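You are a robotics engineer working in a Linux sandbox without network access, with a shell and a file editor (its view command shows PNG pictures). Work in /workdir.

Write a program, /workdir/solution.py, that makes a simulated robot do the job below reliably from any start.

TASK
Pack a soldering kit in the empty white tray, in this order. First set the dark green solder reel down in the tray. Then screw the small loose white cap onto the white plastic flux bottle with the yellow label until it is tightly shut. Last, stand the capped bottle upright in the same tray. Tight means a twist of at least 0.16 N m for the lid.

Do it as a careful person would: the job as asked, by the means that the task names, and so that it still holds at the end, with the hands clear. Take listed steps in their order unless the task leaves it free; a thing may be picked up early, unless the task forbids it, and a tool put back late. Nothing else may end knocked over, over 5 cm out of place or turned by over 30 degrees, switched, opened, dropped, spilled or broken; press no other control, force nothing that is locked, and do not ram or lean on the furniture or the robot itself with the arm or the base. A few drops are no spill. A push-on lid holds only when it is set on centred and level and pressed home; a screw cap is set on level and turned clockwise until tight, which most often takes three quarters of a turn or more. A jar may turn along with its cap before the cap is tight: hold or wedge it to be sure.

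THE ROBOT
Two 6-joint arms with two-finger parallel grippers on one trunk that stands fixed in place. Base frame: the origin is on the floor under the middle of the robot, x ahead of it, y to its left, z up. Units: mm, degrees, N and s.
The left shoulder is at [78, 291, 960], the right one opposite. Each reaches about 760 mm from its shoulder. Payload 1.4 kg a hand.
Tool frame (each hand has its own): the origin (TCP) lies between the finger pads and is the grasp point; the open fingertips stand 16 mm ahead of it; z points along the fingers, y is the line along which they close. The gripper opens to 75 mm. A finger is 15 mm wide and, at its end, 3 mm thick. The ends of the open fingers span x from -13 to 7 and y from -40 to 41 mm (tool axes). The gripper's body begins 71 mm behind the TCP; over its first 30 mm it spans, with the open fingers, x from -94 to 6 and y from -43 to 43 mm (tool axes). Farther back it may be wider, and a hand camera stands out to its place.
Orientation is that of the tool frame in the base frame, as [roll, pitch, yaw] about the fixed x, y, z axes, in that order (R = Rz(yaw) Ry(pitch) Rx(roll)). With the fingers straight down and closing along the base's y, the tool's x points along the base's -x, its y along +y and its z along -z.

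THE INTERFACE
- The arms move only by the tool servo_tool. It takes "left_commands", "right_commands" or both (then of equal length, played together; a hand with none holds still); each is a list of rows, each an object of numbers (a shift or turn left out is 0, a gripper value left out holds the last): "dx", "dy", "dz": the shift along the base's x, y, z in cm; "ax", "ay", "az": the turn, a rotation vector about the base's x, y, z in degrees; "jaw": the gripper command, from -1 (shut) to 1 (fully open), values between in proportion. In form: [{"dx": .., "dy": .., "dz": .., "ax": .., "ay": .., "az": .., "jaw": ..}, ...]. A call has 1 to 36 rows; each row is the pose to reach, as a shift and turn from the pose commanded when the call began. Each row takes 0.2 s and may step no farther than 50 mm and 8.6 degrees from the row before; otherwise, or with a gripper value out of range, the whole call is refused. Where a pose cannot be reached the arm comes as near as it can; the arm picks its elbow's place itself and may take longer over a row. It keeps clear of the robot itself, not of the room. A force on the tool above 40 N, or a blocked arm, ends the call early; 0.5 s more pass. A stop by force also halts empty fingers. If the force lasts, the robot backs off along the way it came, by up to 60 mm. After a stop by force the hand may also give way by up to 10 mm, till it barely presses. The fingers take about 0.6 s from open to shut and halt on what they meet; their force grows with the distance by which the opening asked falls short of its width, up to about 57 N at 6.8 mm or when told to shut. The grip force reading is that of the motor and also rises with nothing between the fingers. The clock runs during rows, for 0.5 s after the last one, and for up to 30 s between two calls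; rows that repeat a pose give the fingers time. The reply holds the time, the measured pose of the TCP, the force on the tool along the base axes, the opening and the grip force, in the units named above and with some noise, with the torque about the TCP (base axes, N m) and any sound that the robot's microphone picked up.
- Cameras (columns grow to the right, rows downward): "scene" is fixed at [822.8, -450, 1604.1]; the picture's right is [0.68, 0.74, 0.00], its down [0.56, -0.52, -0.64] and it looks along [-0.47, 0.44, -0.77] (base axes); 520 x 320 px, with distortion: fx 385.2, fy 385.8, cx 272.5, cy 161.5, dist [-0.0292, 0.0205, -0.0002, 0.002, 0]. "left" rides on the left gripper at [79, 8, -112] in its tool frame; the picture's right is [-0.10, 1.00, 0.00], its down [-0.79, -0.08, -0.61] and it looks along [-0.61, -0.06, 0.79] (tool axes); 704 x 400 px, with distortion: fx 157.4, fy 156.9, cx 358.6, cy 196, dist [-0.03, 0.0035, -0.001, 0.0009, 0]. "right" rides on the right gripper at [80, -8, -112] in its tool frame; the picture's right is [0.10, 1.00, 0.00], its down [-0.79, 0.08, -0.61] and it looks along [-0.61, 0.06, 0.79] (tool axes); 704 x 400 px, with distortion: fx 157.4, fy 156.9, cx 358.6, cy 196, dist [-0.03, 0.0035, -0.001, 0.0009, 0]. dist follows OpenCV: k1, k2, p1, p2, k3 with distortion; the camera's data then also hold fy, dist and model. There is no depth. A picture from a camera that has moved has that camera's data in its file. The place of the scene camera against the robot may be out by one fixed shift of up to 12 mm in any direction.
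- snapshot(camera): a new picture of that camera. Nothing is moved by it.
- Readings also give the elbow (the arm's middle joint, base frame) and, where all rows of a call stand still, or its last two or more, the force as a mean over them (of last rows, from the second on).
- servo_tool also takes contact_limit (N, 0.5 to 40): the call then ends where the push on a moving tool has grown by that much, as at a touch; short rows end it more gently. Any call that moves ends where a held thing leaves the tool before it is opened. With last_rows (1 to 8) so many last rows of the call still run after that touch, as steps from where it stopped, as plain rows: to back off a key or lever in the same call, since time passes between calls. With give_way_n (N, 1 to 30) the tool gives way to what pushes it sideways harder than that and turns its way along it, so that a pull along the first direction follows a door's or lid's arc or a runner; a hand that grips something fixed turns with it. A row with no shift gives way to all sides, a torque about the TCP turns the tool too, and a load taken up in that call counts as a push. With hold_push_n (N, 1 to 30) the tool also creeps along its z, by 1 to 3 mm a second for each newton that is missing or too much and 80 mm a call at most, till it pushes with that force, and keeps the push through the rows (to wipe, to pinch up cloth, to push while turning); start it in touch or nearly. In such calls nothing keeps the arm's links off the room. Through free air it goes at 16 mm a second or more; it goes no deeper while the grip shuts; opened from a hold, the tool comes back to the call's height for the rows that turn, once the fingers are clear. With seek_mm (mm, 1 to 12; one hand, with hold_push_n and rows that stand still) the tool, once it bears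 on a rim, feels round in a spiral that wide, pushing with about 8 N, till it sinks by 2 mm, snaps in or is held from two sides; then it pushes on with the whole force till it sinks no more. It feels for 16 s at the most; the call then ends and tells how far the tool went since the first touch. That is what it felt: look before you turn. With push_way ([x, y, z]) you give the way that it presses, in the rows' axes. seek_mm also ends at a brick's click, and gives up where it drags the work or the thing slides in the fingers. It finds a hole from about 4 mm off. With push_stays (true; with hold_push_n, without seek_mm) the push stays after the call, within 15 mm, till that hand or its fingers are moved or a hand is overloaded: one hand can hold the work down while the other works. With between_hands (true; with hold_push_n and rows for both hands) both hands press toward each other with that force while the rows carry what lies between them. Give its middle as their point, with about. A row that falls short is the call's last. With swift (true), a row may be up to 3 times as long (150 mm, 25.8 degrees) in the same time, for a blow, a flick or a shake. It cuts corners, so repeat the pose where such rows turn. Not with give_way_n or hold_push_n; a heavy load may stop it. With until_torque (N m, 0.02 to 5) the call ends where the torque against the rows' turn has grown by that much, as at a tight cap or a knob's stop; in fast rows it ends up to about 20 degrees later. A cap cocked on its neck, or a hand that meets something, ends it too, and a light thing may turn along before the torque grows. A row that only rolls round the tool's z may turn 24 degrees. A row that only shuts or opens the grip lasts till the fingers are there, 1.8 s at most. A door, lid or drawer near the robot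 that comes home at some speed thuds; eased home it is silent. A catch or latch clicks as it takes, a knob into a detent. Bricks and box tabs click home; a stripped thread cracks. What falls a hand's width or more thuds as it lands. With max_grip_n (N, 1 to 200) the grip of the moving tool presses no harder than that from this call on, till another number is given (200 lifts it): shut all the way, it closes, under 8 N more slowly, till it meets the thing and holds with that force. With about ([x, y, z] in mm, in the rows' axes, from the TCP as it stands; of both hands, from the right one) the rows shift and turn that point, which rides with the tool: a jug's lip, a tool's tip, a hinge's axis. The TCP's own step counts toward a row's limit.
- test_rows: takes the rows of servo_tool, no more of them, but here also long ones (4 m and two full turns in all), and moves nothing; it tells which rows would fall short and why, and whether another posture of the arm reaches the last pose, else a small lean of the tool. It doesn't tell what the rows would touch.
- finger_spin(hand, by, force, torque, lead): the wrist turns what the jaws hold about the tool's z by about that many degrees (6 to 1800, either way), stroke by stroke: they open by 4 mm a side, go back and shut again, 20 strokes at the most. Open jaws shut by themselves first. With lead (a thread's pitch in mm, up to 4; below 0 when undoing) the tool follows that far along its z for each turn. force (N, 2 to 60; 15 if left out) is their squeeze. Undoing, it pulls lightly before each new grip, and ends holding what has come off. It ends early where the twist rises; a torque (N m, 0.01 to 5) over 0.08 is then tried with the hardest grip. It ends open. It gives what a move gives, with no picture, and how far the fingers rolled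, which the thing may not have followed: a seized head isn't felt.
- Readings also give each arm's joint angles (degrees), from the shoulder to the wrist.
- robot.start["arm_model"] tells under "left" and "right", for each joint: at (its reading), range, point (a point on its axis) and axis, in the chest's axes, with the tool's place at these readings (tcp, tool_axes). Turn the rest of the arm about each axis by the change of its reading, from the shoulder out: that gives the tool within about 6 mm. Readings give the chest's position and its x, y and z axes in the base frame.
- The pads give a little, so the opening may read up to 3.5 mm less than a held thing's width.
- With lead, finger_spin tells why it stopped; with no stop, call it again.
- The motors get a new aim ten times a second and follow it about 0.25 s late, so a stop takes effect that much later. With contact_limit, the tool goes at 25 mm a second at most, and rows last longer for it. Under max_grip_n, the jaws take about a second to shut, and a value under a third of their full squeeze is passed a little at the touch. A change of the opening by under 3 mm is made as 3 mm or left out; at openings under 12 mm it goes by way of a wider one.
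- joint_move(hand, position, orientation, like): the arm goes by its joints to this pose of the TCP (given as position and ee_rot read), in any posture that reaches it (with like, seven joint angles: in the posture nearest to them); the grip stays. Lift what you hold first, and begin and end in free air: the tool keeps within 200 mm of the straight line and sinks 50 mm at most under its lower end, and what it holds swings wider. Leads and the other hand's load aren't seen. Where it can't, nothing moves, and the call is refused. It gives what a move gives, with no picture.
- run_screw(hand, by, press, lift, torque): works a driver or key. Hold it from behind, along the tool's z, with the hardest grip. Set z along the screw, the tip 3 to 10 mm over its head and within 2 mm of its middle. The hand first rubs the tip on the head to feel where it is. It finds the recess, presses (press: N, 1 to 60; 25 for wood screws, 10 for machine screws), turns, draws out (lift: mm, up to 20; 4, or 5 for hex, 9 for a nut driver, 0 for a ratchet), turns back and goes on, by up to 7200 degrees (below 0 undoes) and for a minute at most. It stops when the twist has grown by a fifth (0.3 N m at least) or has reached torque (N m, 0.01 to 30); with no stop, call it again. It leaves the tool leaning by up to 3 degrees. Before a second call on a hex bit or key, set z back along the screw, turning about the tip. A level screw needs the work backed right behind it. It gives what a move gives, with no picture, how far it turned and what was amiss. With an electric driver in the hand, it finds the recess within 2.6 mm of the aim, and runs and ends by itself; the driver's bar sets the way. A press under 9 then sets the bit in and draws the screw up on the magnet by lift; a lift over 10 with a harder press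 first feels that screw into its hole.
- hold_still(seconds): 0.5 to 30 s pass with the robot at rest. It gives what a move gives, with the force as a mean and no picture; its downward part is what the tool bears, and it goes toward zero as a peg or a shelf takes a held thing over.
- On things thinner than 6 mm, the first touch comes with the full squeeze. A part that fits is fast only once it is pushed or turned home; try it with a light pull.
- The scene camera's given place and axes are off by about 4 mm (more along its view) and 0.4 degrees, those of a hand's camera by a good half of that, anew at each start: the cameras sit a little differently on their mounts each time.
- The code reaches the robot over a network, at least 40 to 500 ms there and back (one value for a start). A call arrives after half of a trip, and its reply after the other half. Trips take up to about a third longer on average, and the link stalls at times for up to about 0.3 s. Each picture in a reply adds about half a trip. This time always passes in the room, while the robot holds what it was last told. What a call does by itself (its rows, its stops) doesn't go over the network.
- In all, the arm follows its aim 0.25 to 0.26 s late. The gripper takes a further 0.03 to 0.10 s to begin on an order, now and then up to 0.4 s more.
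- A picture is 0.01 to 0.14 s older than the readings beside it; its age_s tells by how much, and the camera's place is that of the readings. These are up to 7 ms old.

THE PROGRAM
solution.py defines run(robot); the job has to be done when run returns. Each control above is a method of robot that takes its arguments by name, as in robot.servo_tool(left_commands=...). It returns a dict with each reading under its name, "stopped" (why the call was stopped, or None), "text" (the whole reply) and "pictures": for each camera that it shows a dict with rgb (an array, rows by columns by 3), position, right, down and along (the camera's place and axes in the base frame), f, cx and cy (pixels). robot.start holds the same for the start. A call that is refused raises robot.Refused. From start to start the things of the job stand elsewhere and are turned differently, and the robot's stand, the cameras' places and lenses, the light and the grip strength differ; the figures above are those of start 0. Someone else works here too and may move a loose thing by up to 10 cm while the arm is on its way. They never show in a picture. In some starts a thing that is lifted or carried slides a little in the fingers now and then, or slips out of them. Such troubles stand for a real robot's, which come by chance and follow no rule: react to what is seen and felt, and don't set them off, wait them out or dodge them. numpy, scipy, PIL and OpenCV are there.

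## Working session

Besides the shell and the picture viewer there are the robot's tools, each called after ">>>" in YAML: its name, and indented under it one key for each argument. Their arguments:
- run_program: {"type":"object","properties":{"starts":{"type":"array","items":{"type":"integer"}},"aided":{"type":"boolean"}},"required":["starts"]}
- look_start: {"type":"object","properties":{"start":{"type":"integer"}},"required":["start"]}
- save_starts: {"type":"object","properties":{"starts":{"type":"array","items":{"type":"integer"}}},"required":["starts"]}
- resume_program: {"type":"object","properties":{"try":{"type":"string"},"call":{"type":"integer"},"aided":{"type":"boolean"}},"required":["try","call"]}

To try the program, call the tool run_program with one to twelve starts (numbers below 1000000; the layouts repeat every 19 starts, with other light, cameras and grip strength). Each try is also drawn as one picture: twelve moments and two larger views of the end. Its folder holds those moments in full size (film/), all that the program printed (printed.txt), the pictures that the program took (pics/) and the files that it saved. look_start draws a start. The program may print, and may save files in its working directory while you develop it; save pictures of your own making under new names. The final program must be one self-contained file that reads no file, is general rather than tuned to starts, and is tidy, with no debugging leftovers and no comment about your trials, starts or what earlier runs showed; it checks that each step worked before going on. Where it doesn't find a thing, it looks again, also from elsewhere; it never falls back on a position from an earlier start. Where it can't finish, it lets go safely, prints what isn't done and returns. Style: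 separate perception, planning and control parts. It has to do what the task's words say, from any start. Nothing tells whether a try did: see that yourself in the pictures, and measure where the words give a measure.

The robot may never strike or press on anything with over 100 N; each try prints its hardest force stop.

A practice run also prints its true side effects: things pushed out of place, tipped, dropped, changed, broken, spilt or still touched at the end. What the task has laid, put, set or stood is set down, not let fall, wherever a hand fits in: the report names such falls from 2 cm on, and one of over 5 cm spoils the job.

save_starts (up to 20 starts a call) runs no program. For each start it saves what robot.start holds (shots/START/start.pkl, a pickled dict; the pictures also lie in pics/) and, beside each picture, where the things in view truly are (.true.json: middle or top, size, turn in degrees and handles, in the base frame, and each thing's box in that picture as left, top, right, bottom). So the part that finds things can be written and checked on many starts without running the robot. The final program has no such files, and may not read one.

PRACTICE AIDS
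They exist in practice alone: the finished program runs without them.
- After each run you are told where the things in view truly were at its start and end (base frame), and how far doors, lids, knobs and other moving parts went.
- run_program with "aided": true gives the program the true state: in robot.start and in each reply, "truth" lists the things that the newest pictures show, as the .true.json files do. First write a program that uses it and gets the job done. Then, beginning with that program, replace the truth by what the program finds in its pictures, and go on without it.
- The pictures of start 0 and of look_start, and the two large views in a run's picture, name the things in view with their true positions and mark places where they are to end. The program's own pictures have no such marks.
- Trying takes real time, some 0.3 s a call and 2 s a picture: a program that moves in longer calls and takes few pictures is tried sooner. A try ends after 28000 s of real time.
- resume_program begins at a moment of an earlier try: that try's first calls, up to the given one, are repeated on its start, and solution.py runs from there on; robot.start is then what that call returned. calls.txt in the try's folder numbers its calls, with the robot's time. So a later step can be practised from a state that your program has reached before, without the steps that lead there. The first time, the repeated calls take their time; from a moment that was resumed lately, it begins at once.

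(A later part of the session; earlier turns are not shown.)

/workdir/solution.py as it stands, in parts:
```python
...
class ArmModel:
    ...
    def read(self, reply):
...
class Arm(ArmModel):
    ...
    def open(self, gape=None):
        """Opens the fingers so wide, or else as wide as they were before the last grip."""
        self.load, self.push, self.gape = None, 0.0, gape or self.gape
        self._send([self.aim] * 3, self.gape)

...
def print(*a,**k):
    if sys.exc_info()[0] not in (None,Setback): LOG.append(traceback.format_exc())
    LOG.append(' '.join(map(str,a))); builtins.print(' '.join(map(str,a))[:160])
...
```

```bash
cd /workdir && cat src/p3_planning.py src/p4_control.py
```

```text
# ======================================================================================
# Planning
# ======================================================================================

STROKE = (85.0, -35.0)  # a screwing stroke, as headings of the left hand from its arm's own
LAST_TWIST = (30.0, -30.0)  # the tightening stroke, as headings from that of the holding hand
BY_CAP = (0, CAP_SEAT + 20.0)  # the grip on the capped bottle by its cap
CAP_HOVER = 20.0  # the cap over the bottle's mouth, when it is lined up
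HOLD_LIFT = 33.0  # raised so far, the bottle has room for both hands
HOLD_TILT, HOLD_HEIGHT = 77.0, 57.0
HOLD_WAY = ((114.0, 60.0), (59.0, 0.0), (31.0, 0.0), (4.0, 0.0))  # the holding hand so far back from the bottle and so far up


@dataclass
class Load:
    """A thing in a hand, with its pose in the tool's frame and the place where it was taken up."""
    kind: Kind
    pose: Pose
    origin: np.ndarray

    @property
    def tilt(self):
        """The tilt of the hand at which the thing is upright."""
        return float(np.degrees(np.arctan2(-self.pose.axes[0, 2], -self.pose.axes[2, 2])))

    def hand_for(self, at, azimuth):
        """The pose of the hand that holds the thing upright with its foot at a place."""
        pose = hand_pose(at, azimuth, self.tilt)
        return pose.shifted(-pose.axes @ self.pose.at)


def azimuth_of(pose):
    return heading(np.cross(pose.axes[:, 1], UP))


def grip_on(kind, tilt, height, at):
    """A thing as it lies in the hand when gripped so."""
    return Load(kind, hand_pose(height * UP, 0, tilt).inverse(), at)


def between(start, goal, step, turn_step=6.0):
    """Poses along the straight way from start to goal, without start."""
    shift, vector = goal.at - start.at, turn_vector(goal.axes @ start.axes.T)
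    count = int(max(1, np.ceil(np.linalg.norm(shift) / step), np.ceil(np.linalg.norm(vector) / turn_step)))
    return [Pose(start.at + share * shift, turn(share * vector) @ start.axes) for share in np.arange(1, count + 1) / count]


def hand_points(opening, load=None):
    """Points all over the hand, its camera and its load, in the tool's frame."""
    camera = [box((74, 102), (-20, 20), (-107, -135)), np.array([[-14, 0, -120], [74, 0, -120]])]
    wrist = [box((-140, -14), (-30, 30), (-136, -200))]
    shares = np.linspace(0, 1, 6)[:, None]
    points = [a + shares * (b - a) for part in hand_parts(opening) + camera + wrist for a, b in combinations(part, 2)]
    return np.unique(np.vstack(points + ([load.pose.outward(body(load.kind))] if load else [])), axis=0)


class Obstacles:
    """What a hand has to keep clear of: the things on the bench, the robot's beam and the other arm."""

    def __init__(self, places, leave_out=(), other_arm=None):
        self.places = {kind: place for kind, place in places.items() if kind not in leave_out}
        self.limbs = []  # as points with a thickness around them
        if other_arm:
            tool, joints, _ = other_arm.kinematics.skeleton(other_arm.true_joints)
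            links = np.linspace(joints[1:-2], joints[2:-1], 12).reshape(-1, 3)
            hand = tool.outward(hand_points(other_arm.opening, other_arm.load))
            self.limbs = [(cKDTree(links), 55.0), (cKDTree(hand), 5.0)]

    def gaps(self, points):
        """How near the points come to each obstacle."""
        gaps = [np.maximum(points[:, 0] - BEAM_X, points[:, 2] - BEAM_Z).min()]
        for kind, place in self.places.items():
            local = place.inward(points)
            if kind is TRAY:
                beside = np.abs(np.max(np.abs(local[:, :2]) - TRAY_HALF, axis=1) + TRAY_WALL / 2) - TRAY_WALL / 2
            else:
                narrow = kind in (BOTTLE, CAPPED) and local[:, 2] > BOTTLE_BODY[-1][1]
                beside = np.hypot(local[:, 0], local[:, 1]) - np.where(narrow, CAP.radius, kind.radius)
            gaps.append(np.maximum(beside, local[:, 2] - kind.height).min())
        for limb, thickness in self.limbs:
            gaps.append(limb.query(points, distance_upper_bound=thickness + 55.0)[0].min() - thickness)
        return np.minimum(gaps, 100.0)

    def gap(self, points):
        return float(self.gaps(points).min())

    def room(self, points):
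        """Like gaps, but also to the bench and to the equipment at its back."""
        equipment = np.maximum(EQUIPMENT_X - points[:, 0], points[:, 2] - EQUIPMENT_Z)
        return np.r_[self.gaps(points), points[:, 2].min() - BENCH_Z, equipment.min()]


def detours(kinematics, start, end):
    """Sets of joint angles to pass on the way between two postures, the likeliest to serve first."""
    yield []
    shifts = np.vstack([np.zeros(3), box((0, -60, 60), (0, -60, 60), (30, 70))])
    for shift in shifts[np.argsort(np.linalg.norm(shifts, axis=1))]:
        poses = [kinematics.forward(joints).shifted(shift) for joints in (start, end)]
        line = [kinematics.inverse(poses[0], start)]
        for pose in between(*poses, 80.0, 20.0):
            line.append(kinematics.inverse(pose, line[-1]))
        for vias in (line[:1], line[-1:], [line[0], line[-1]], line):
            if all(joints is not None and np.abs(joints - (start + end) / 2).max() < 120.0 for joints in vias):
                yield vias
    bends = np.random.default_rng(0).normal([0, -12, 0, 0, 0, 0], [8, 10, 14, 14, 5, 10], (150, 6))
    for bend in bends[np.argsort(np.linalg.norm(bends * [1, 1, 0.7, 0.4, 0.3, 0.2], axis=1))]:
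        yield from ([joints + bend for joints in vias] for vias in ([(start + end) / 2], [start], [end], [start, end]))


def route(arm, goal, obstacles):
    """True joint angles along a way to a pose that keeps clear of everything."""
    kinematics, points = arm.kinematics, hand_points(arm.opening, arm.load)
    start, end = arm.true_joints, kinematics.inverse(goal)
    if end is None:
        raise Setback(f"the {arm.name} hand can't reach its goal")
    ends = [(pose.at, obstacles.room(pose.outward(points))) for pose in (arm.pose, goal)]
    low, high = kinematics.limits + arm.offsets + [[4.0], [-4.0]]
    low[2] = LEAST_BEND

    def clear(joints, margin):
        """Whether each obstacle is that far off; near either end of the way, no nearer than it is there."""
        pose = kinematics.forward(joints)
        need = np.minimum(*(room + 0.2 * np.linalg.norm(pose.at - at) for at, room in ends))
        return np.all(obstacles.room(pose.outward(points)) > np.minimum(need, margin) - 3.0)

    for margin in (25.0, 13.0):
        for vias in detours(kinematics, start, end):
            corners = [start, *(np.clip(joints, low, high) for joints in vias), end]
            path = [joints for a, b in zip(corners, corners[1:])
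                    for joints in np.linspace(a, b, 2 + int(np.abs((b - a) / [2, 2, 3, 5, 5, 5]).max()))[1:]]
            if all(clear(path[k], margin) and clear(path[-1 - k], margin) for k in range((len(path) + 1) // 2)):
                return path
    raise Setback(f"no clear way for the {arm.name} hand")


def hover_rise(load):
    """How far over its grip the hand has its fingertips clear of the thing's top."""
    return load.kind.height + 14.0 + FINGER_AHEAD - (load.hand_for(np.zeros(3), 0.0).at[2])


def grip_azimuth(arm, load, at, obstacles, slack=2.5):
    """The best heading of the hand for taking a thing at a place or leaving it there; None if there is none."""
    options, points = [], hand_points(JAW_OPEN if load.kind is not CAP else 50.0)
    for swing in (0, 20, -20, 40, -40, 60, -60, 80, -80, 100, -100):
        pose = load.hand_for(at, arm.heading_to(at) + swing)
        gap = obstacles.gap(pose.outward(points))
        if gap > 7.0:
            options.append((abs(swing) / 5 - min(gap, 25.0), swing, pose))
    for _, swing, pose in sorted(options, key=lambda option: option[0]):
        if all(arm.reaches(pose.shifted(rise * UP), slack) for rise in (0.0, hover_rise(load))):
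            return arm.heading_to(at) + swing
    return None


def plan_transfer(arms, kind, spots, places):
    """The arm and the grip with which a thing can be taken to one of the spots; None if there is none."""
    at, obstacles = places[kind].at, Obstacles(places, [kind])
    for arm in sorted(arms, key=lambda each: level_distance(each.kinematics.base, at)):
        for tilt, height in kind.grips:
            load = grip_on(kind, tilt, height, at)
            azimuth = grip_azimuth(arm, load, at, obstacles)
            if azimuth is not None and any(grip_azimuth(arm, load, spot, obstacles, 4.0) is not None for spot in spots):
                return arm, load, azimuth
    return None


def carry_height(arm, goal, obstacles):
    """The lowest rise over its goal at which a load gets there upright and clear of everything."""
    points = hand_points(arm.opening, arm.load)
    for rise in (20.0, 45.0, 65.0, 150.0):
        end = goal.shifted(rise * UP)
        path = between(arm.pose.shifted((end.at[2] - arm.pose.at[2]) * UP), end, 15.0)
        gaps = [obstacles.gap(pose.outward(points)) for pose in path]
        if min(gaps) > 10.0 and all(arm.reaches(pose, 1.0) for pose in path[::4]):
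            return rise
    raise Setback(f"no clear way for the {arm.load.kind.name}")


def tray_spots(kind, places):
    """Places for a thing in the tray, best first. The reel leaves the half on the bottle's side free."""
    tray = places[TRAY]
    if kind is REEL:
        spots = tray.outward([[x, y, TRAY_FLOOR] for x in (0, -15, 15) for y in (-48, 48)])
        return sorted(spots[:2], key=lambda spot: spot[1]) + list(spots[2:])
    spots = tray.outward(box(np.linspace(-30, 30, 5), np.linspace(-60, 60, 13), (TRAY_FLOOR,)))
    obstacles = Obstacles(places, [kind])
    gaps = np.array([obstacles.gap(spot + body(kind)) for spot in spots])
    return [spots[k] for k in np.argsort(-gaps)[:6] if gaps[k] > 8.0]


def bench_spots(kind, near, places, edge):
    """Free places on the bench for a thing, those nearest to a point first."""
    front = min(place.at[0] for place in places.values()) if edge is None else edge + 38.0
    spots = box(np.arange(front, EQUIPMENT_X - 60.0, 10.0), np.arange(-400.0, 401.0, 10.0), (BENCH_Z,))
    free = np.ones(len(spots), bool)
    for other, place in places.items():
        if other is TRAY:
            free &= np.max(np.abs(place.inward(spots)[:, :2]) - TRAY_HALF, axis=1) > kind.radius + 25.0
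        elif other is not kind:
            free &= np.linalg.norm(spots - place.at, axis=1) > kind.radius + other.radius + 35.0
    return sorted(spots[free], key=lambda spot: level_distance(spot, near))


def relay_spots(arms, kind, spots, places):
    """The first few of the spots from which one of the arms could take a thing on into the tray."""
    goals = tray_spots(kind, places)
    return list(islice((spot for spot in spots[::3] if plan_transfer(arms, kind, goals, {**places, kind: Pose(spot)})), 10))


def cap_grip(left, at, places):
    """The arm, the grip and the heading for taking the cap from straight above; None if that can't be done there."""
    load = grip_on(CAP, *CAP.grips[0], at)
    azimuth = grip_azimuth(left, load, at, Obstacles(places, [CAP]))
    return None if azimuth is None else (left, load, azimuth)


def handy_cap_spots(left, spots, places):
    """The first few of the spots from which the cap can be taken for screwing it on."""
    return list(islice((spot for spot in spots if cap_grip(left, spot, places)), 10))


def hold_way(bottle, azimuth):
    """The holding hand's poses on its way in to a bottle whose foot is at a place. The last one is the grip."""
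    ahead = turn(azimuth * UP)[:, 0]
    return [hand_pose(bottle + (HOLD_HEIGHT + rise) * UP - back * ahead, azimuth, HOLD_TILT) for back, rise in HOLD_WAY]


def plan_capping(left, right, at, places, slack, room):
    """The heading of the holding hand, if a bottle can be capped at a place with that much to spare; else None."""
    obstacles, points = Obstacles(places, [BOTTLE, CAPPED, CAP]), hand_points(JAW_OPEN)
    raised, options = at + HOLD_LIFT * UP, []
    for swing in (0, -12, 12, -24, -36, -48):
        azimuth = right.heading_to(at) + swing
        holding = hold_way(raised, azimuth)
        gap = min(obstacles.gap(pose.outward(points)) for pose in holding + between(*holding[:2], 30.0))
        if gap > room:
            options.append((abs(swing) / 5 - min(gap, 30.0), azimuth, holding))
    cap, own = grip_on(CAP, 0, BY_CAP[1] - CAP_SEAT, at), left.heading_to(at)
    screwing = [(BOTTLE.height + CAP_HOVER, own + STROKE[0])] + [(CAP_SEAT, own + swing) for swing in (0.0, *STROKE)]
    if options and all(left.reaches(cap.hand_for(at + height * UP, azimuth), slack) for height, azimuth in screwing):
        for _, azimuth, holding in sorted(options, key=lambda option: option[0]):
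            twisting = [cap.hand_for(raised + CAP_SEAT * UP, azimuth + twist) for twist in (LAST_TWIST[0], 0.0)]
            if all(right.reaches(pose, slack) for pose in holding) and all(left.reaches(pose, slack) for pose in twisting):
                return azimuth
    return None


def cap_access(left, places):
    """How well the hand gets at the cap: 2 from straight above or if it is on already, 1 only aslant, 0 not at all."""
    if CAP not in places or cap_grip(left, places[CAP].at, places):
        return 2
    return int(plan_transfer([left], CAP, [places[CAP].at], places) is not None)


def capping_spot(left, right, spots, places):
    """The first of the spots where a bottle can be capped with ample room, or else with enough of it; or None."""
    spots = [spot for spot in spots if level_distance(spot, left.kinematics.base) < 450.0]
    access = cap_access(left, {kind: place for kind, place in places.items() if kind is not BOTTLE})
    for slack, room in ((4.5, 30.0), (4.5, 18.0), (2.5, 12.0)):
        for spot in spots:
            if (plan_capping(left, right, spot, places, slack, room) is not None
                    and cap_access(left, {**places, BOTTLE: Pose(spot)}) >= access):
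                return spot
    return None


# ======================================================================================
# Control
# ======================================================================================

STICTION = np.array([0.17, 0.7, 0.4, 0.25, 0.25, 0.3])  # by how much each joint trails its command, give or take a third
STIFFNESS = np.array([80.0, 80.0, 80.0, 10.0, 10.0, 10.0])  # N m per radian
ROWS_PER_CALL = 36


class Arm(ArmModel):
    """Moves one hand by true poses: makes up for the joints' offsets, sag and stiction."""

    def __init__(self, robot, side, estimator):
        super().__init__(robot.start, side, estimator)
        self.robot, self.aim = robot, self.joints.copy()
        self.sag = self.unloaded = np.zeros(6)
        self.push, self.planned = 0.0, None
        self.load_width, self.gape = 0.0, JAW_OPEN

    @property
    def holds(self):
        """Whether the load is still between the fingers."""
        return self.load is not None and self.opening > self.load_width - 6.0

    def _send(self, aims, opening=None, **options):
        origin, rows = self.nominal.forward(self.aim), []
        for aim in aims:
            pose = self.nominal.forward(aim)
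            values = np.r_[(pose.at - origin.at) / 10, turn_vector(pose.axes @ origin.axes.T)]
            rows.append(dict(zip(("dx", "dy", "dz", "ax", "ay", "az"), np.round(values, 4).tolist())))
            if opening is not None:
                rows[-1]["jaw"] = 2 * opening / JAW_OPEN - 1
        try:
            self.read(self.robot.servo_tool(**{f"{self.name}_commands": rows}, **options))
        except self.robot.Refused as refusal:
            raise Setback(f"the {self.name} arm has refused to move: {refusal}") from refusal
        self.aim = aims[-1]
        if self.reply["stopped"] or "out of reach" in self.reply["text"]:
            self.aim, self.push = self.joints + self.sag, 0.0
            raise Setback(f"the {self.name} arm was stopped: {self.reply['stopped'] or 'out of reach'}")

    def flex(self, true_joints, push):
        """How far the joints give when the load presses down with this force; below 0, the hand bears that weight."""
        tool, jacobian = self.nominal.chain(true_joints)
        lever = tool.axes @ self.load.pose.outward(self.load.kind.height / 2 * UP) if self.load else np.zeros(3)
        levers = np.degrees(jacobian[2]) + np.cross(jacobian[3:].T, lever)[:, 2]
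        return np.degrees(-push * levers / 1000 / STIFFNESS)

    @property
    def trail(self):
        """By how much the joints are behind their command, beyond what is accounted for."""
        return self.aim - self.sag - self.flex(self.true_joints, self.push) - self.joints

    def run(self, path, push=None):
        """Runs through true joint angles, one set to a row, while the downward push goes over to the given one."""
        push = self.push if push is None else push
        band = STICTION if self.push > 0 else np.clip(np.abs(self.trail), STICTION, 1.3 * STICTION)
        joints, lead = self.planned if self.push > 0 else (self.joints, np.clip(self.trail, -band, band))
        aims, last = [], self.aim
        for true_joints, force in zip(path, np.linspace(self.push, push, len(path) + 1)[1:]):
            following = true_joints - self.offsets
            lead = np.clip(lead + 12 * STICTION * (following - joints), -band, band)
            joints = following
            aim = np.clip(joints + self.sag + lead + self.flex(true_joints, force), *self.nominal.limits)
            rows = len(between(self.nominal.forward(last), self.nominal.forward(aim), 42.0, 7.5))
            aims += list(np.linspace(last, aim, rows + 1)[1:])
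            last = aim
        self.push, self.planned = push, (joints, lead)
        for first in range(0, len(aims), ROWS_PER_CALL):
            self._send(aims[first:first + ROWS_PER_CALL])
        if self.load and not self.holds:
            raise Setback(f"the {self.load.kind.name} has slipped out of the {self.name} hand")

    def follow(self, poses, push=None):
        path = [self.true_joints]
        for pose in poses:
            path.append(self.kinematics.inverse(pose, path[-1]))
            if path[-1] is None:
                raise Setback(f"the {self.name} hand can't reach its goal")
        self.run(path[1:], push)

    def move(self, goal, step=20.0):
        self.follow(between(self.pose, goal, step))

    def settle(self, goal, tolerance=2.0, step=20.0):
        """Moves to a pose in free air and corrects till it is within tolerance."""
        for _ in range(4):
            miss = max(np.linalg.norm(goal.at - self.pose.at), 2 * np.linalg.norm(turn_vector(goal.axes @ self.pose.axes.T)))
            if miss < tolerance:
                return
            self.move(goal, min(step, miss / 2.9))
            self.sag = self.sag + 0.5 * (self.trail - np.clip(self.trail, -1.3 * STICTION, 1.3 * STICTION))
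        if np.linalg.norm(goal.at - self.pose.at) > 5.0 + tolerance:
            raise Setback(f"something is in the way of the {self.name} hand")

    def touch_down(self, goal):
        """Comes down to a pose in which the hand or its load rests on something, and presses lightly."""
        self.move(goal, 2.5)
        self.sag = self.unloaded if self.load else self.sag
        self.follow([goal] * 4, 2.5)

    def lift(self, rise):
        """Takes the load's weight, and raises it."""
        goal, self.unloaded = self.pose.shifted(rise * UP), self.sag
        self.follow(between(self.pose, self.pose.shifted(2.0 * UP), 0.7), -self.load.kind.weight)
        self.settle(goal, 3.0, 5.0)

    def lower(self, goal):
        """Brings the load down to where it stands on something, and hands its weight over."""
        self.touch_down(goal)
        self.follow([self.pose] * 2, 0.0)

    def open(self, gape=None):
        """Opens the fingers so wide, or else as wide as they were before the last grip."""
        self.load, self.push, self.gape = None, 0.0, gape or self.gape
        self._send([self.aim] * 3, self.gape)

    def close_on(self, kind):
        """Grips, and checks that what is between the fingers is as wide as a thing of this kind."""
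        self._send([self.aim] * 3, 0.0, max_grip_n=kind.squeeze)
        self.load_width = self.opening
        if not -5.0 < self.opening - 2 * kind.radius < 3.0:
            raise Setback(f"the {self.name} hand has missed the {kind.name}")
```

```bash
cd /workdir && cat src/p5_task.py
```

```text
# ======================================================================================
# The task
# ======================================================================================

ATTEMPTS = 5
TROUBLES = (Setback, LookupError, ValueError, cv2.error)  # none of these may leave a thing hanging in the hand
CAP_OPENING = 44.0  # the fingers around the cap
SCREW_PUSH = 10.0  # presses the cap into the thread and keeps the bottle from turning along
TIGHT = 0.3  # N m that both hands have to feel; well over the 0.16 asked for, as the readings are rough


class Packer:
    def __init__(self, robot):
        self.robot = robot
        estimator = Estimator()
        self.arms = self.left, self.right = Arm(robot, "left", estimator), Arm(robot, "right", estimator)
        self.tracker = Tracker(robot, self.arms, estimator)
        self.places = self.tracker.places

    # ---- Getting about and looking ---------------------------------------------------

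    def obstacles(self, arm):
        return Obstacles(self.places, other_arm=self.other(arm))

    def other(self, arm):
        return self.right if arm is self.left else self.left

    def travel(self, arm, goal):
        arm.run(route(arm, goal, self.obstacles(arm)))

    def lookouts(self, arm):
        """Poses from which a hand overlooks its half of the bench. It waits at the last one."""
        side = 1 if arm is self.left else -1
        return [hand_pose([x, side * y, z], side * azimuth, tilt)
                for x, y, z, azimuth, tilt in ((400, 200, 970, -5, 35), (350, 350, 960, -40, 10), (270, 380, 1000, 0, 0))]

    def park(self, arm):
        if np.linalg.norm(arm.pose.at - self.lookouts(arm)[-1].at) > 30.0:
            self.travel(arm, self.lookouts(arm)[-1])

    def glance(self):
        """Takes in what the three cameras show at the start."""
        for eye in (self.tracker.scene, *self.arms):
            self.tracker.overlook(eye, self.robot.start["pictures"][eye.name])

    def survey(self):
        """Finds the things, and lets both arms learn their joints' offsets on the way."""
        for arm in self.arms:
            for pose in self.lookouts(arm):
                self.travel(arm, pose)
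                self.tracker.overlook(arm)

    def find(self, *kinds, anew=False):
        """Looks from more and more places till the places of these things are known, or till they are seen anew."""
        missing = {kind for kind in kinds if anew or kind not in self.places}
        for arm, pose in [(None, None)] + [(arm, pose) for arm in self.arms for pose in self.lookouts(arm)]:
            if missing:
                if arm:
                    self.park(self.other(arm))
                    self.travel(arm, pose)
                missing -= set(self.tracker.look(arm))
        for kind in missing:
            self.tracker.note(kind)
        if missing:
            raise Setback(f"the {missing.pop().name} is nowhere to be seen")

    def locate(self, arm, kind):
        """A thing's place as the hand's camera sees it now."""
        if kind not in self.tracker.look(arm):
            self.tracker.note(kind)
            raise Setback(f"the {kind.name} is no longer where it was")
        return self.places[kind].at

    def free_spots(self, kind, near):
        return bench_spots(kind, near, self.places, self.tracker.edge)

    # ---- Taking and leaving things ---------------------------------------------------

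    def take(self, kind, plan):
        """Grips a thing where it stands. plan gives the arm, the grip and the heading for it."""
        for _ in range(4):
            choice = plan()
            if choice is None:
                raise Setback(f"no hand can get at the {kind.name}")
            arm, load, azimuth = choice
            self.park(self.other(arm))
            arm.open(CAP_OPENING if kind is CAP else JAW_OPEN)
            self.travel(arm, load.hand_for(load.origin + hover_rise(load) * UP, azimuth))
            at = self.locate(arm, kind)
            if level_distance(at, load.origin) < 15.0:
                break
        else:
            raise Setback(f"the {kind.name} keeps moving")
        for rise in (hover_rise(load) - 8.0, 8.0):
            arm.settle(load.hand_for(at + rise * UP, azimuth), step=12.0)
            seen = kind in self.tracker.look(arm) or rise == 8.0  # between the fingers it may be hard to make out
            if not seen or kind not in self.places or level_distance(at, self.places[kind].at) > 6.0:
                raise Setback(f"the {kind.name} is no longer where it was")
            at = self.places[kind].at
        if kind is CAP and abs(load.tilt) < 1.0:
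            arm.touch_down(load.hand_for(at - 2.0 * UP, azimuth))
            arm.learn_from_touch(at[2])
            in_hand = Pose(np.append(arm.pose.inward(at)[:2], FINGER_AHEAD), arm.pose.axes.T)
        else:
            arm.settle(load.hand_for(at, azimuth), 3.0, 3.0)
            in_hand = None
        self.grip(arm, kind, at, kind, in_hand)
        return arm

    def grip(self, arm, kind, at, by, in_hand=None):
        """Closes the fingers on that part of a thing which by names."""
        arm.close_on(by)
        arm.load = Load(kind, in_hand or arm.pose.inverse() * Pose(at), at)
        arm.load.pose.at[1] = 0.0
        self.tracker.note(kind)

    def choose(self, arm, spots, last=None):
        """The first of the spots where the load can be left, with the heading for it. Sticks to the last choice."""
        obstacles = self.obstacles(arm)
        for spot in sorted(spots, key=lambda each: last is None or level_distance(each, last) > 8.0):
            azimuth = grip_azimuth(arm, arm.load, spot, obstacles)
            if azimuth is not None:
                return spot, azimuth
        raise Setback(f"there is no place for the {arm.load.kind.name}")

    def watch_load(self, arm, gripped):
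        """Takes a look, and checks that the load still lies in the hand much as it was gripped."""
        if TRAY not in self.tracker.look(arm):
            self.tracker.look(kinds=[TRAY])
        slide = (arm.pose * gripped).inverse() * arm.pose * arm.load.pose
        if np.linalg.norm(slide.outward(arm.load.kind.height / 2 * UP) - arm.load.kind.height / 2 * UP) > 12.0 or slide.axes[2, 2] < 0.97:
            raise Setback(f"the {arm.load.kind.name} has slid in the fingers")

    def leave(self, arm, spots):
        """Carries the load to the first place that suits among those that spots gives, and sets it down."""
        gripped, at = arm.load.pose, None
        arm.lift(15.0)
        for _ in range(8):
            self.watch_load(arm, gripped)
            at, azimuth = self.choose(arm, spots(), at)
            goal = arm.load.hand_for(at, azimuth)
            if level_distance(arm.pose.at, goal.at) < 12.0:
                break
            end = goal.shifted(carry_height(arm, goal, self.obstacles(arm)) * UP)
            rise = end.at[2] - arm.pose.at[2]
            if rise > 8.0:
                arm.settle(arm.pose.shifted(rise * UP), 4.0, 12.0)
            else:
                arm.move(end, 15.0)
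        else:
            raise Setback(f"the place for the {arm.load.kind.name} keeps moving")
        arm.settle(arm.load.hand_for(at + 12.0 * UP, azimuth), 3.0, 10.0)
        self.tracker.look(arm)
        self.set_down(arm, at, azimuth)

    def set_down(self, arm, at, azimuth):
        """Stands the load on a place, lets go and rises clear of it."""
        load = arm.load
        arm.lower(load.hand_for(at, azimuth))
        self.tracker.note(load.kind, arm.pose.outward(load.pose.at))
        arm.open()
        arm.move(arm.pose.shifted(hover_rise(load) * UP), 12.0)

    def transfer(self, kind, spots):
        arm = self.take(kind, lambda: plan_transfer(self.arms, kind, spots(), self.places))
        self.leave(arm, spots)
        if kind not in self.tracker.look(arm):
            self.find(kind, anew=True)

    def pack(self, kind):
        """Stands a thing in the tray. One that has dropped into it is set down anew, if a hand can get at it."""
        self.find(kind, TRAY)

        def spots():
            return tray_spots(kind, self.places)

        if plan_transfer(self.arms, kind, spots(), self.places):
            self.transfer(kind, spots)
        elif not self.tracker.in_tray(self.places[kind].at):
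            relays = relay_spots(self.arms, kind, self.free_spots(kind, self.places[kind].at), self.places)
            self.transfer(kind, lambda: relays)
            self.transfer(kind, spots)
        if not self.tracker.in_tray(self.places[kind].at):
            raise Setback(f"the {kind.name} stands beside the tray")

    # ---- Capping the bottle ----------------------------------------------------------

    def make_capping_room(self, bottle):
        """Moves the bottle if it can't be capped where it stands or bars the cap; first the cap, if that is in the way."""
        at = self.places[bottle].at
        if plan_capping(*self.arms, at, self.places, 3.0, 14.0) is not None and cap_access(self.left, self.places):
            return
        spot = capping_spot(*self.arms, [at] + self.free_spots(bottle, at), self.places)
        if spot is None:
            others = {kind: place for kind, place in self.places.items() if kind is not CAP}
            spot = capping_spot(*self.arms, bench_spots(bottle, at, others, self.tracker.edge), others)
            if spot is None:
                raise Setback("there is no place to cap the bottle")
            aside = [each for each in self.free_spots(CAP, self.places[CAP].at) if level_distance(each, spot) > 90.0]
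            aside = handy_cap_spots(self.left, aside, {**self.places, bottle: Pose(spot)})
            self.transfer(CAP, lambda: aside)
        if level_distance(spot, at) > 0.0:
            self.transfer(bottle, lambda: [spot])

    def take_cap(self):
        """Takes the cap from above with the left hand; if it lies out of reach for that, fetches it nearer first."""
        def plan():
            return cap_grip(self.left, self.places[CAP].at, self.places)

        if plan() is None:
            spots = handy_cap_spots(self.left, self.free_spots(CAP, self.left.kinematics.base + [350.0, -50.0, 0.0]), self.places)
            self.transfer(CAP, lambda: spots)
        self.take(CAP, plan)

    def bring_cap(self):
        """Carries the cap over the bottle. Returns the heading of the hand."""
        arm = self.left
        self.tracker.look(arm)
        gripped = arm.load.pose
        arm.lift(20.0)
        for _ in range(4):
            self.watch_load(arm, gripped)
            aimed = self.places[BOTTLE].at
            if plan_capping(*self.arms, aimed, self.places, 0.0, 6.0) is None:
                raise Setback("the bottle has been moved out of reach")
            azimuth = arm.heading_to(aimed) + STROKE[0]
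            self.travel(arm, arm.load.hand_for(aimed + (BOTTLE.height + CAP_HOVER) * UP, azimuth))
            at = self.locate(arm, BOTTLE)
            if level_distance(at, aimed) < 12.0:
                arm.settle(arm.load.hand_for(at + (BOTTLE.height + 12.0) * UP, azimuth), 3.0)
                return azimuth
        raise Setback("the bottle keeps moving")

    def seat_cap(self, azimuth):
        """Dabs the cap down on the neck, lining it up anew by what each touch shows, till it sinks on."""
        arm = self.left
        at = self.locate(arm, BOTTLE)
        rim = arm.load.hand_for(at + BOTTLE.height * UP, azimuth)
        aside = np.cross(UP, turn(arm.heading_to(at) * UP)[:, 0])
        for count in range(12):
            corners = [arm.pose, arm.pose.shifted((rim.at[2] + 10.0 - arm.pose.at[2]) * UP),
                       rim.shifted(16.0 * UP + 5.0 * aside), rim.shifted(9.0 * UP), rim.shifted(-4.0 * UP)]
            arm.follow([pose for a, b, step in zip(corners, corners[1:], (4, 3, 2, 1.2)) for pose in between(a, b, step)])
            lag, miss = rim.at - arm.pose.at, None
            if lag[2] < 1.5:
                self.tracker.load_rests_at(arm, at[2] + BOTTLE.height)
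                miss = self.tracker.cap_miss(arm)
            spiral = 0.15 * count * turn(137.5 * count * UP)[:, 0]
            rim = Pose(arm.pose.at + lag * LEVEL + spiral + (0.0 if miss is None else 0.8 * miss), rim.axes)
            if (miss is None or np.linalg.norm(miss) < 1.5) and self.press_cap(at[2] + CAP_SEAT + 5.0):
                break
        else:
            raise Setback("the cap won't go onto the neck")
        at = self.locate(arm, BOTTLE)
        if level_distance(at, arm.pose.outward(arm.load.pose.at)) > 8.0:
            raise Setback("the cap has gone down beside the neck")
        arm.load = Load(CAPPED, arm.load.pose * Pose(-CAP_SEAT * UP), at)
        self.tracker.exchange(BOTTLE, CAPPED)
        self.tracker.note(CAPPED)

    def press_cap(self, height):
        """Presses the cap down for as long as it sinks. Returns whether its foot has got below a height."""
        arm = self.left
        while True:
            before = arm.pose
            arm.follow(between(before, before.shifted(-8.0 * UP), 1.5))
            low = arm.pose.outward(arm.load.pose.at)[2] < height
            if low or before.at[2] - arm.pose.at[2] < 1.5:
                return low

    def screw(self):
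        """One clockwise stroke with the bottle standing on the bench."""
        arm = self.left
        at = arm.load.origin
        poses = [arm.load.hand_for(at, arm.heading_to(at) + swing) for swing in np.linspace(*STROKE, 25)]
        arm.follow([poses[0]] * 3, SCREW_PUSH)
        arm.follow(poses)
        arm.follow([poses[-1]] * 4, 0.0)
        self.release_cap()

    def grip_cap(self, azimuth):
        """Takes a new grip on the cap that sits on the bottle."""
        arm = self.left
        at = self.places[CAPPED].at
        load = grip_on(CAPPED, *BY_CAP, at)
        if np.linalg.norm(arm.pose.at - load.hand_for(at, azimuth).at) > 10.0:
            arm.open(CAP_OPENING)
            self.travel(arm, load.hand_for(at + hover_rise(load) * UP, azimuth))
            at = self.locate(arm, CAPPED)
        arm.settle(load.hand_for(at + 5.0 * UP, azimuth), 3.0, 12.0)
        at = self.locate(arm, CAPPED)
        arm.settle(load.hand_for(at, azimuth))
        try:
            self.grip(arm, CAPPED, at, CAP)
        except Setback:
            if abs(arm.opening - 2 * BOTTLE_NECK[0][0]) < 4.0:
                self.tracker.exchange(CAPPED, BOTTLE)
            raise

    def release_cap(self):
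        arm = self.left
        self.tracker.note(CAPPED, arm.pose.outward(arm.load.pose.outward(CAP_SEAT * UP)))
        arm.open()

    def raise_by_cap(self, azimuth):
        """Lifts the bottle, and brings the other hand up to its body."""
        left, right = self.arms
        at = left.load.origin
        raised = at + HOLD_LIFT * UP
        right.open(JAW_OPEN)
        self.travel(right, hold_way(raised, azimuth)[0])
        left.lift(HOLD_LIFT)
        right.move(hold_way(raised, azimuth)[1], 10.0)
        for stage in (2, 3):
            view = self.tracker.view(right)
            sighting = sight_label(view, Pose(raised), 15.0, 4.0)
            if sighting is None:
                if sight_label(view, Pose(at), 15.0, 4.0):
                    self.tracker.exchange(CAPPED, BOTTLE)
                    self.tracker.note(BOTTLE, at)
                    left.load = Load(CAP, left.load.pose * Pose(CAP_SEAT * UP), self.free_spots(CAP, at)[0])
                raise Setback("the bottle hasn't come up with its cap")
            raised = sighting.pose.at
            right.settle(hold_way(raised, azimuth)[stage], 2.0, 10.0)

    def twist(self):
        """Turns the cap on against the holding hand. Returns the torque that both hands feel at the end."""
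        left, right = self.arms
        left.read(right.reply)
        start, right_rest, left_rest = left.pose, right.twist, left.twist
        centre = start.outward(left.load.pose.outward(CAP_SEAT * UP))
        done = torque = 0.0
        while torque <= TIGHT and done < LAST_TWIST[0] - LAST_TWIST[1]:
            step = 6.0 if torque < TIGHT / 2 else 3.0
            poses = [start.turned(-(done + share * step) * UP, centre) for share in (1 / 3, 2 / 3, 1, 1)]
            if done and not left.reaches(poses[-1], 0.0):
                break
            left.follow(poses)
            right.read(left.reply)
            done, torque = done + step, min(left.twist - left_rest - 0.1, right_rest - right.twist)
        left.move(left.pose)
        return torque

    def tighten(self):
        """Twists the cap while the other hand holds the bottle. Returns the torque reached."""
        left, right = self.arms
        azimuth = plan_capping(left, right, self.places[CAPPED].at, self.places, -1.0, 7.0)
        if azimuth is None:
            raise Setback("there is no room for the holding hand")
        self.grip_cap(azimuth + LAST_TWIST[0])
        try:
            self.raise_by_cap(azimuth)
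            right.close_on(CAPPED)
            torque = self.twist()
        finally:
            self.withdraw_holding_hand(azimuth)
        left.lower(left.load.hand_for(left.load.origin, azimuth_of(left.pose)))
        self.release_cap()
        return torque

    def withdraw_holding_hand(self, azimuth):
        left, right = self.arms
        if level_distance(right.pose.at, left.pose.at) < HOLD_WAY[0][0] - 15.0:
            right.open()
            for pose in hold_way(left.pose.at - BY_CAP[1] * UP, azimuth)[1::-1]:
                right.move(pose, 12.0)

    def cap_bottle(self):
        if BOTTLE in self.tracker.kinds:
            self.find(BOTTLE, CAP, TRAY)
            self.make_capping_room(BOTTLE)
            self.take_cap()
            self.seat_cap(self.bring_cap())
            self.screw()
        else:
            self.find(CAPPED, TRAY)
            self.make_capping_room(CAPPED)
        for _ in range(3):
            self.grip_cap(self.left.heading_to(self.places[CAPPED].at) + STROKE[0])
            self.screw()
            torque = self.tighten()
            if torque > TIGHT:
                print(f"The cap is tight: both hands felt at least {torque:.2f} N m.")
                self.left.move(self.left.pose.shifted(28.0 * UP), 10.0)
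                return
        raise Setback("the cap doesn't get tight")

    # ---- Getting out of trouble ------------------------------------------------------

    def put_back(self, arm):
        """Sets the load down where it was taken up, or else near there."""
        load = arm.load
        at = np.append(arm.pose.outward(load.pose.at)[:2], load.origin[2])
        azimuth = azimuth_of(arm.pose)
        if level_distance(at, load.origin) > 15.0:
            arm.move(arm.pose.shifted(15.0 * UP), 5.0)
            at, azimuth = self.choose(arm, self.free_spots(load.kind, load.origin)[:60])
            self.travel(arm, load.hand_for(at + 20.0 * UP, azimuth))
            self.tracker.look(arm)
        self.set_down(arm, at, azimuth)

    def recover(self):
        """Empties the hands safely, takes them out of the way and looks at how things stand."""
        for arm in self.arms:
            for _ in range(3):
                if arm.holds:
                    with suppress(*TROUBLES):
                        self.put_back(arm)
            with suppress(*TROUBLES):
                if arm.holds:
                    foot = arm.pose.outward(arm.load.pose.at)
                    self.set_down(arm, np.append(foot[:2], self.tracker.floor(foot)), azimuth_of(arm.pose))
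            with suppress(*TROUBLES):
                arm.open()
                arm.move(arm.pose.shifted(np.clip(BENCH_Z + CAPPED.height + 35.0 - arm.pose.at[2], 0.0, 100.0) * UP))
        self.tracker.look()
        for arm in self.arms:
            with suppress(*TROUBLES):
                self.park(arm)
        self.tracker.look()

    # ---- The whole job ---------------------------------------------------------------

    def finish(self):
        """Takes the hands clear, and checks that the kit is in the tray."""
        for arm in self.arms:
            self.park(arm)
        for kind in (REEL, CAPPED):
            self.find(kind, TRAY, anew=True)
            if not self.tracker.in_tray(self.places[kind].at):
                self.pack(kind)
        for arm in self.arms:
            self.park(arm)

    def work(self):
        """Does the steps in their order. Returns those that aren't done."""
        steps = [("look over the bench", self.survey),
                 ("set the reel down in the tray", lambda: self.pack(REEL)),
                 ("screw the cap tightly onto the bottle", self.cap_bottle),
                 ("stand the capped bottle in the tray", lambda: self.pack(CAPPED)),
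                 ("check the packed kit", self.finish)]
        self.glance()
        for number, (name, step) in enumerate(steps):
            for _ in range(ATTEMPTS):
                try:
                    step()
                    break
                except TROUBLES as trouble:
                    print(f"While trying to {name}: {trouble}.")
                    self.recover()
            else:
                return [name for name, _ in steps[number:]]
        return []


def run(robot):
    undone = Packer(robot).work()
    print("Not done: " + "; ".join(undone) + "." if undone else "The kit is packed.")
```

```bash
cd /workdir && cat build.sh && cat dev/ed.py && ./build.sh final && python3 -m pyflakes solution.py 2>&1 | head; python3 -m pycodestyle --version 2>&1 | head -1; awk 'length > 120 {print FILENAME": "FNR": "length}' src/*.py
python3 - <<'E'
import ast,re,collections
src=open('/workdir/solution.py').read()
t=ast.parse(src)
names=collections.Counter(re.findall(r'[A-Za-z_][A-Za-z_0-9]*',src))
defs=set()
for n in ast.walk(t):
    if isinstance(n,(ast.FunctionDef,ast.ClassDef)): defs.add(n.name)
    if isinstance(n,ast.Name) and isinstance(n.ctx,ast.Store): defs.add(n.id)
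    if isinstance(n,ast.Attribute) and isinstance(n.ctx,ast.Store): defs.add(n.attr)
    if isinstance(n,ast.arg): defs.add(n.arg)
    if isinstance(n,ast.alias): defs.add(n.asname or n.name)
print('used once:',[d for d in defs if names[d]<2])
top={n.name for n in t.body if isinstance(n,(ast.FunctionDef,ast.ClassDef))}
for f in ast.walk(t):
    if isinstance(f,ast.FunctionDef):
        loc={n.id for n in ast.walk(f) if isinstance(n,ast.Name) and isinstance(n.ctx,ast.Store)}|{a.arg for a in f.args.args}
        if loc&top: print('shadow',f.name,loc&top)
        loads={n.id for n in ast.walk(f) if isinstance(n,ast.Name) and isinstance(n.ctx,ast.Load)}
        un=loc-loads-{'_','self'}
        if un: print('unused',f.name,un)
print('no doc:',[f.name for f in ast.walk(t) if isinstance(f,(ast.FunctionDef,ast.ClassDef)) and not ast.get_docstring(f) and f.end_lineno-f.lineno>5])
E
```

```text
#!/bin/bash
cd /workdir; if [ "$1" = final ]; then cat src/p*.py > solution.py; else cat src/p*.py dev/trace.py > solution.py; fi; python3 -c "import runpy;runpy.run_path('solution.py')"
def sub(p,a,b,n=1):
    s=open(p).read(); assert a in s,(p,a); open(p,'w').write(s.replace(a,b,n))
def cut(p,a,b,new):
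    s=open(p).read(); i=s.index(a); j=s.index(b,i) if b else len(s); open(p,'w').write(s[:i]+new+s[j:])
H,P,M,L,C,T=['/workdir/src/'+n for n in ('p0_head.py','p1_perception.py','p2_model.py','p3_planning.py','p4_control.py','p5_task.py')]
python3.13: No module named pyflakes
python3.13: No module named pycodestyle
src/p1_perception.py: 163: 123
src/p1_perception.py: 175: 122
src/p1_perception.py: 289: 133
src/p1_perception.py: 346: 125
src/p1_perception.py: 427: 121
src/p1_perception.py: 436: 131
src/p2_model.py: 309: 125
src/p3_planning.py: 11: 126
src/p3_planning.py: 45: 123
src/p3_planning.py: 207: 124
src/p3_planning.py: 243: 123
src/p4_control.py: 5: 121
src/p4_control.py: 88: 125
src/p5_task.py: 35: 122
src/p5_task.py: 131: 138
src/p5_task.py: 189: 123
src/p5_task.py: 211: 130
src/p5_task.py: 243: 122
used once: ['__getitem__', '__mul__']
shadow silhouette {'run'}
shadow uncovered {'body'}
shadow bottle_guesses {'body'}
no doc: ['Pose', 'uncovered', 'Kinematics', 'Packer', '__init__', 'project', '__init__', '__init__', 'read', '__init__', 'study', '__init__', '_send', 'follow', 'cap_bottle']
```

```bash
cd /workdir && cat dev/trace.py; ls; ls dev; ls runs 2>/dev/null | tail -5
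```

```text
# ---------------- development tracing ----------------
import pickle, sys, traceback, time
np.set_printoptions(suppress=True, precision=1, linewidth=200)
NAMES={'tray':'parts tray','reel':'solder reel','cap':'lid','bottle':'flux bottle','capped bottle':'flux bottle'}
DEV=dict(truth={},views=[],clock=0,depth=0,last={})
STOP_AT_SETBACK=False
import builtins
LOG=[]
def say(*a): LOG.append(' '.join(map(str,(f"{DEV['clock']:6.1f}",' '*DEV['depth'],*a))))
def print(*a,**k):
    if sys.exc_info()[0] not in (None,Setback): LOG.append(traceback.format_exc())
    LOG.append(' '.join(map(str,a))); builtins.print(' '.join(map(str,a))[:160])
def true_foot(name):
    t=DEV['truth'].get(NAMES[name])
    if t: return np.array([t['centre'][0],t['centre'][1],t['foot_top_z'][0]])
class Spy:
    def __init__(s,r): s.r=r; s.start=r.start; s.Refused=r.Refused; s.n=0; s.eat(r.start)
    def eat(s,rep):
        DEV['clock']=rep.get('clock',DEV['clock'])
        for t in rep.get('truth',[]) or []:
            n=t['name']
            if n in NAMES.values():
                DEV['truth'][n]=t; o=DEV['last'].get(n)
                if o is None or np.linalg.norm(np.subtract(o['centre'],t['centre']))>4 or abs(o['tilt']-t['tilt'])>3:
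                    if o is not None and not any(a.load and (NAMES[a.load.kind.name]==n or a.load.kind is CAPPED and n=='lid') for a in P.arms): say(f'   * call {s.n}',n,t['centre'],'tilt',t['tilt'],'yaw',t['yaw'])
                    DEV['last'][n]=t
        txt=[l for l in rep.get('text','').split('\n') if l and not l.startswith(('left_','right_','chest','clock','left joints','right joints'))]
        if txt and 'left_position' in rep and s.n: say(f'   ! call {s.n}',txt)
    def __getattr__(s,k):
        def f(**kw):
            s.n+=1; rep=getattr(s.r,k)(**kw); s.eat(rep); DEV['n']=s.n; return rep
        return f
def wrap(cls,name,show=None):
    f=getattr(cls,name)
    def g(self,*a,**k):
        say(name,*[getattr(x,'name',getattr(x,'side',None)) or (x.at if isinstance(x,Pose) else x if isinstance(x,(np.ndarray,float)) else '') for x in a],f"[{DEV.get('n')}]"); DEV['depth']+=1
        try: r=f(self,*a,**k)
        finally: DEV['depth']-=1
        if show: show(self,a,r)
        return r
    setattr(cls,name,g)
for n in [n for n in vars(Packer) if not n.startswith('_') and n not in('other','lookouts','locate','work','park','find','obstacles','choose','free_spots','watch_load','grip')]: wrap(Packer,n)
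wrap(Arm,'close_on',lambda s,a,r:say('  width',s.opening,'sag',s.sag))
_view=Tracker.view
def view(self,arm,picture=None):
    v=_view(self,arm,picture)
    DEV['views'].append(dict(n=DEV.get('n',0),cam=arm.name,png=cv2.imencode('.png',v.rgb)[1],pose=(v.pose.at,v.pose.axes),focal=v.focal,centre=v.centre,lens=v.lens,truth=dict(DEV['truth']),
        hands=[(a.name,a.pose.at,a.pose.axes,a.opening,a.load and (a.load.kind.name,a.load.pose.at.copy(),a.load.pose.axes)) for a in self.arms],places={k.name:(p.at,p.axes) for k,p in self.places.items()},kinds=[k.name for k in self.kinds],doubt=self.doubt(arm)))
    return v
Tracker.view=view
_look=Tracker.study
def look(self,view,arm,kinds=None):
    seen=_look(self,view,arm,kinds); o=[]
    for k in seen:
        t=true_foot(k.name); p=(arm.pose*arm.load.pose).at if arm and arm.load and arm.load.kind is k else self.places[k].at
        o.append(f"{k.name}{np.round(p-t,1) if t is not None else np.round(p)}")
    say('look',len(DEV['views'])-1,arm.name if arm else 'scene',*o,(f'| load {arm.load.pose.at} tilt {arm.load.tilt:.1f} sag {arm.sag}' if arm and arm.load else ''))
    return seen
Tracker.study=look
_miss=Tracker.cap_miss
def cap_miss(self,arm):
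    r=_miss(self,arm); T=DEV['truth']
    say('   miss',len(DEV['views'])-1,r,'true',np.subtract(T['flux bottle']['centre'],T['lid']['centre']) if 'lid' in T else None,'tilt',T.get('flux bottle',{}).get('tilt')); return r
Tracker.cap_miss=cap_miss
_follow=Arm.follow
def follow(self,poses,push=None):
    _follow(self,poses,push); T=DEV['truth']; push=self.push>0
    if self.load and self.load.kind in (CAP,CAPPED) and self.name=='left' and self.pose.at[2]>870 and (push or P.right.opening<60 or self.load.kind is CAP and self.pose.at[2]<900) and 'lid' in T:
        say('   cap',self.pose.at-poses[-1].at,'az',round(azimuth_of(self.pose)),'rel',(T['lid']['yaw']-T['flux bottle']['yaw'])%360,np.subtract(T['lid']['centre'],T['flux bottle']['centre']),'Mz',self.twist,self.reply['right_moment'][2])
    elif self.load and self.load.kind in (CAP,CAPPED) and self.name=='left' and self.pose.at[2]>870 and (push or P.right.opening<60):
        say('   cap',self.pose.at-poses[-1].at,'az',round(azimuth_of(self.pose)),'Mz',self.twist,self.reply['right_moment'][2])
Arm.follow=follow
_send=Arm._send
def send(self,*a,**k):
    j0,a0=self.joints.copy(),self.aim.copy()
    try: _send(self,*a,**k)
    finally:
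        DEV.setdefault('moves',[]).append(dict(side=self.name,j0=j0,a0=a0,aims=np.array(a[0]),j1=self.joints.copy(),flex=self.flex(self.true_joints,self.push),push=self.push,sag=self.sag.copy(),load=self.load and self.load.kind.name,n=DEV['n'],at=self.pose.at))
        t=self.load and DEV['truth'].get(NAMES[self.load.kind.name])
        if t:
            p=self.pose.inward(t['centre']); o=DEV.get('inhand')
            if o is None or o[0] is not self.load or np.linalg.norm(p-o[1])>2.5 or abs(t['tilt']-o[2])>3:
                say(f"   # call {DEV['n']} in hand",p,'tilt',t['tilt'],'believed',self.load.pose.outward(self.load.kind.height/2*UP),'z',t['foot_top_z'][0],'w',self.opening); DEV['inhand']=(self.load,p,t['tilt'])
        if not self.load and self is P.left: pass
Arm._send=send
_init=Packer.__init__
def init(self,robot):
    global P; P=self; _init(self,robot)
Packer.__init__=init
_run=run
def run(robot):
    pickle.dump(dict(robot.start),open('start.pkl','wb'))
    try: _run(Spy(robot))
    except Exception: LOG.append(traceback.format_exc()); builtins.print(LOG[-1][-500:])
    finally:
        pickle.dump(DEV['views'],open('views.pkl','wb')); pickle.dump(DEV.get('moves'),open('moves.pkl','wb'))
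        say('edge',P.tracker.edge,'offsets',*[P.tracker.estimator[n] for n in ('left','right','scene')],'cpu',round(time.process_time()))

        open('trace.txt','w').write('\n'.join(LOG))
build.sh
dev
old
pics
runs
shots
show.sh
solution.py
src
start0
view
xb.sh
003_start12.pkl
003_start8.pkl
an1.py
an2.py
an3.py
an4.py
an5.py
an6.py
batch.py
batch2.py
batch3.py
col.py
common.py
crop.py
crops.py
ed.py
errs.py
exp1.py
exp2.py
exp3.py
exp4.py
exp5.py
exp6.py
exp7.py
exp8.py
exp_base.py
geo.py
kin.py
lay.py
manh.py
meet.py
neck.py
off.py
overview.py
peek.py
prof.py
reach.py
replay.py
seat.py
stress.sh
sum.py
t_perc.py
t_plan.py
t_rand.py
tight.py
trace.py
x1.py
x2.py
x3.py
x4.py
x5.py
x_base.py
zoom.py
033_start72
033_start73
033_start74
033_start75
033_start76
```

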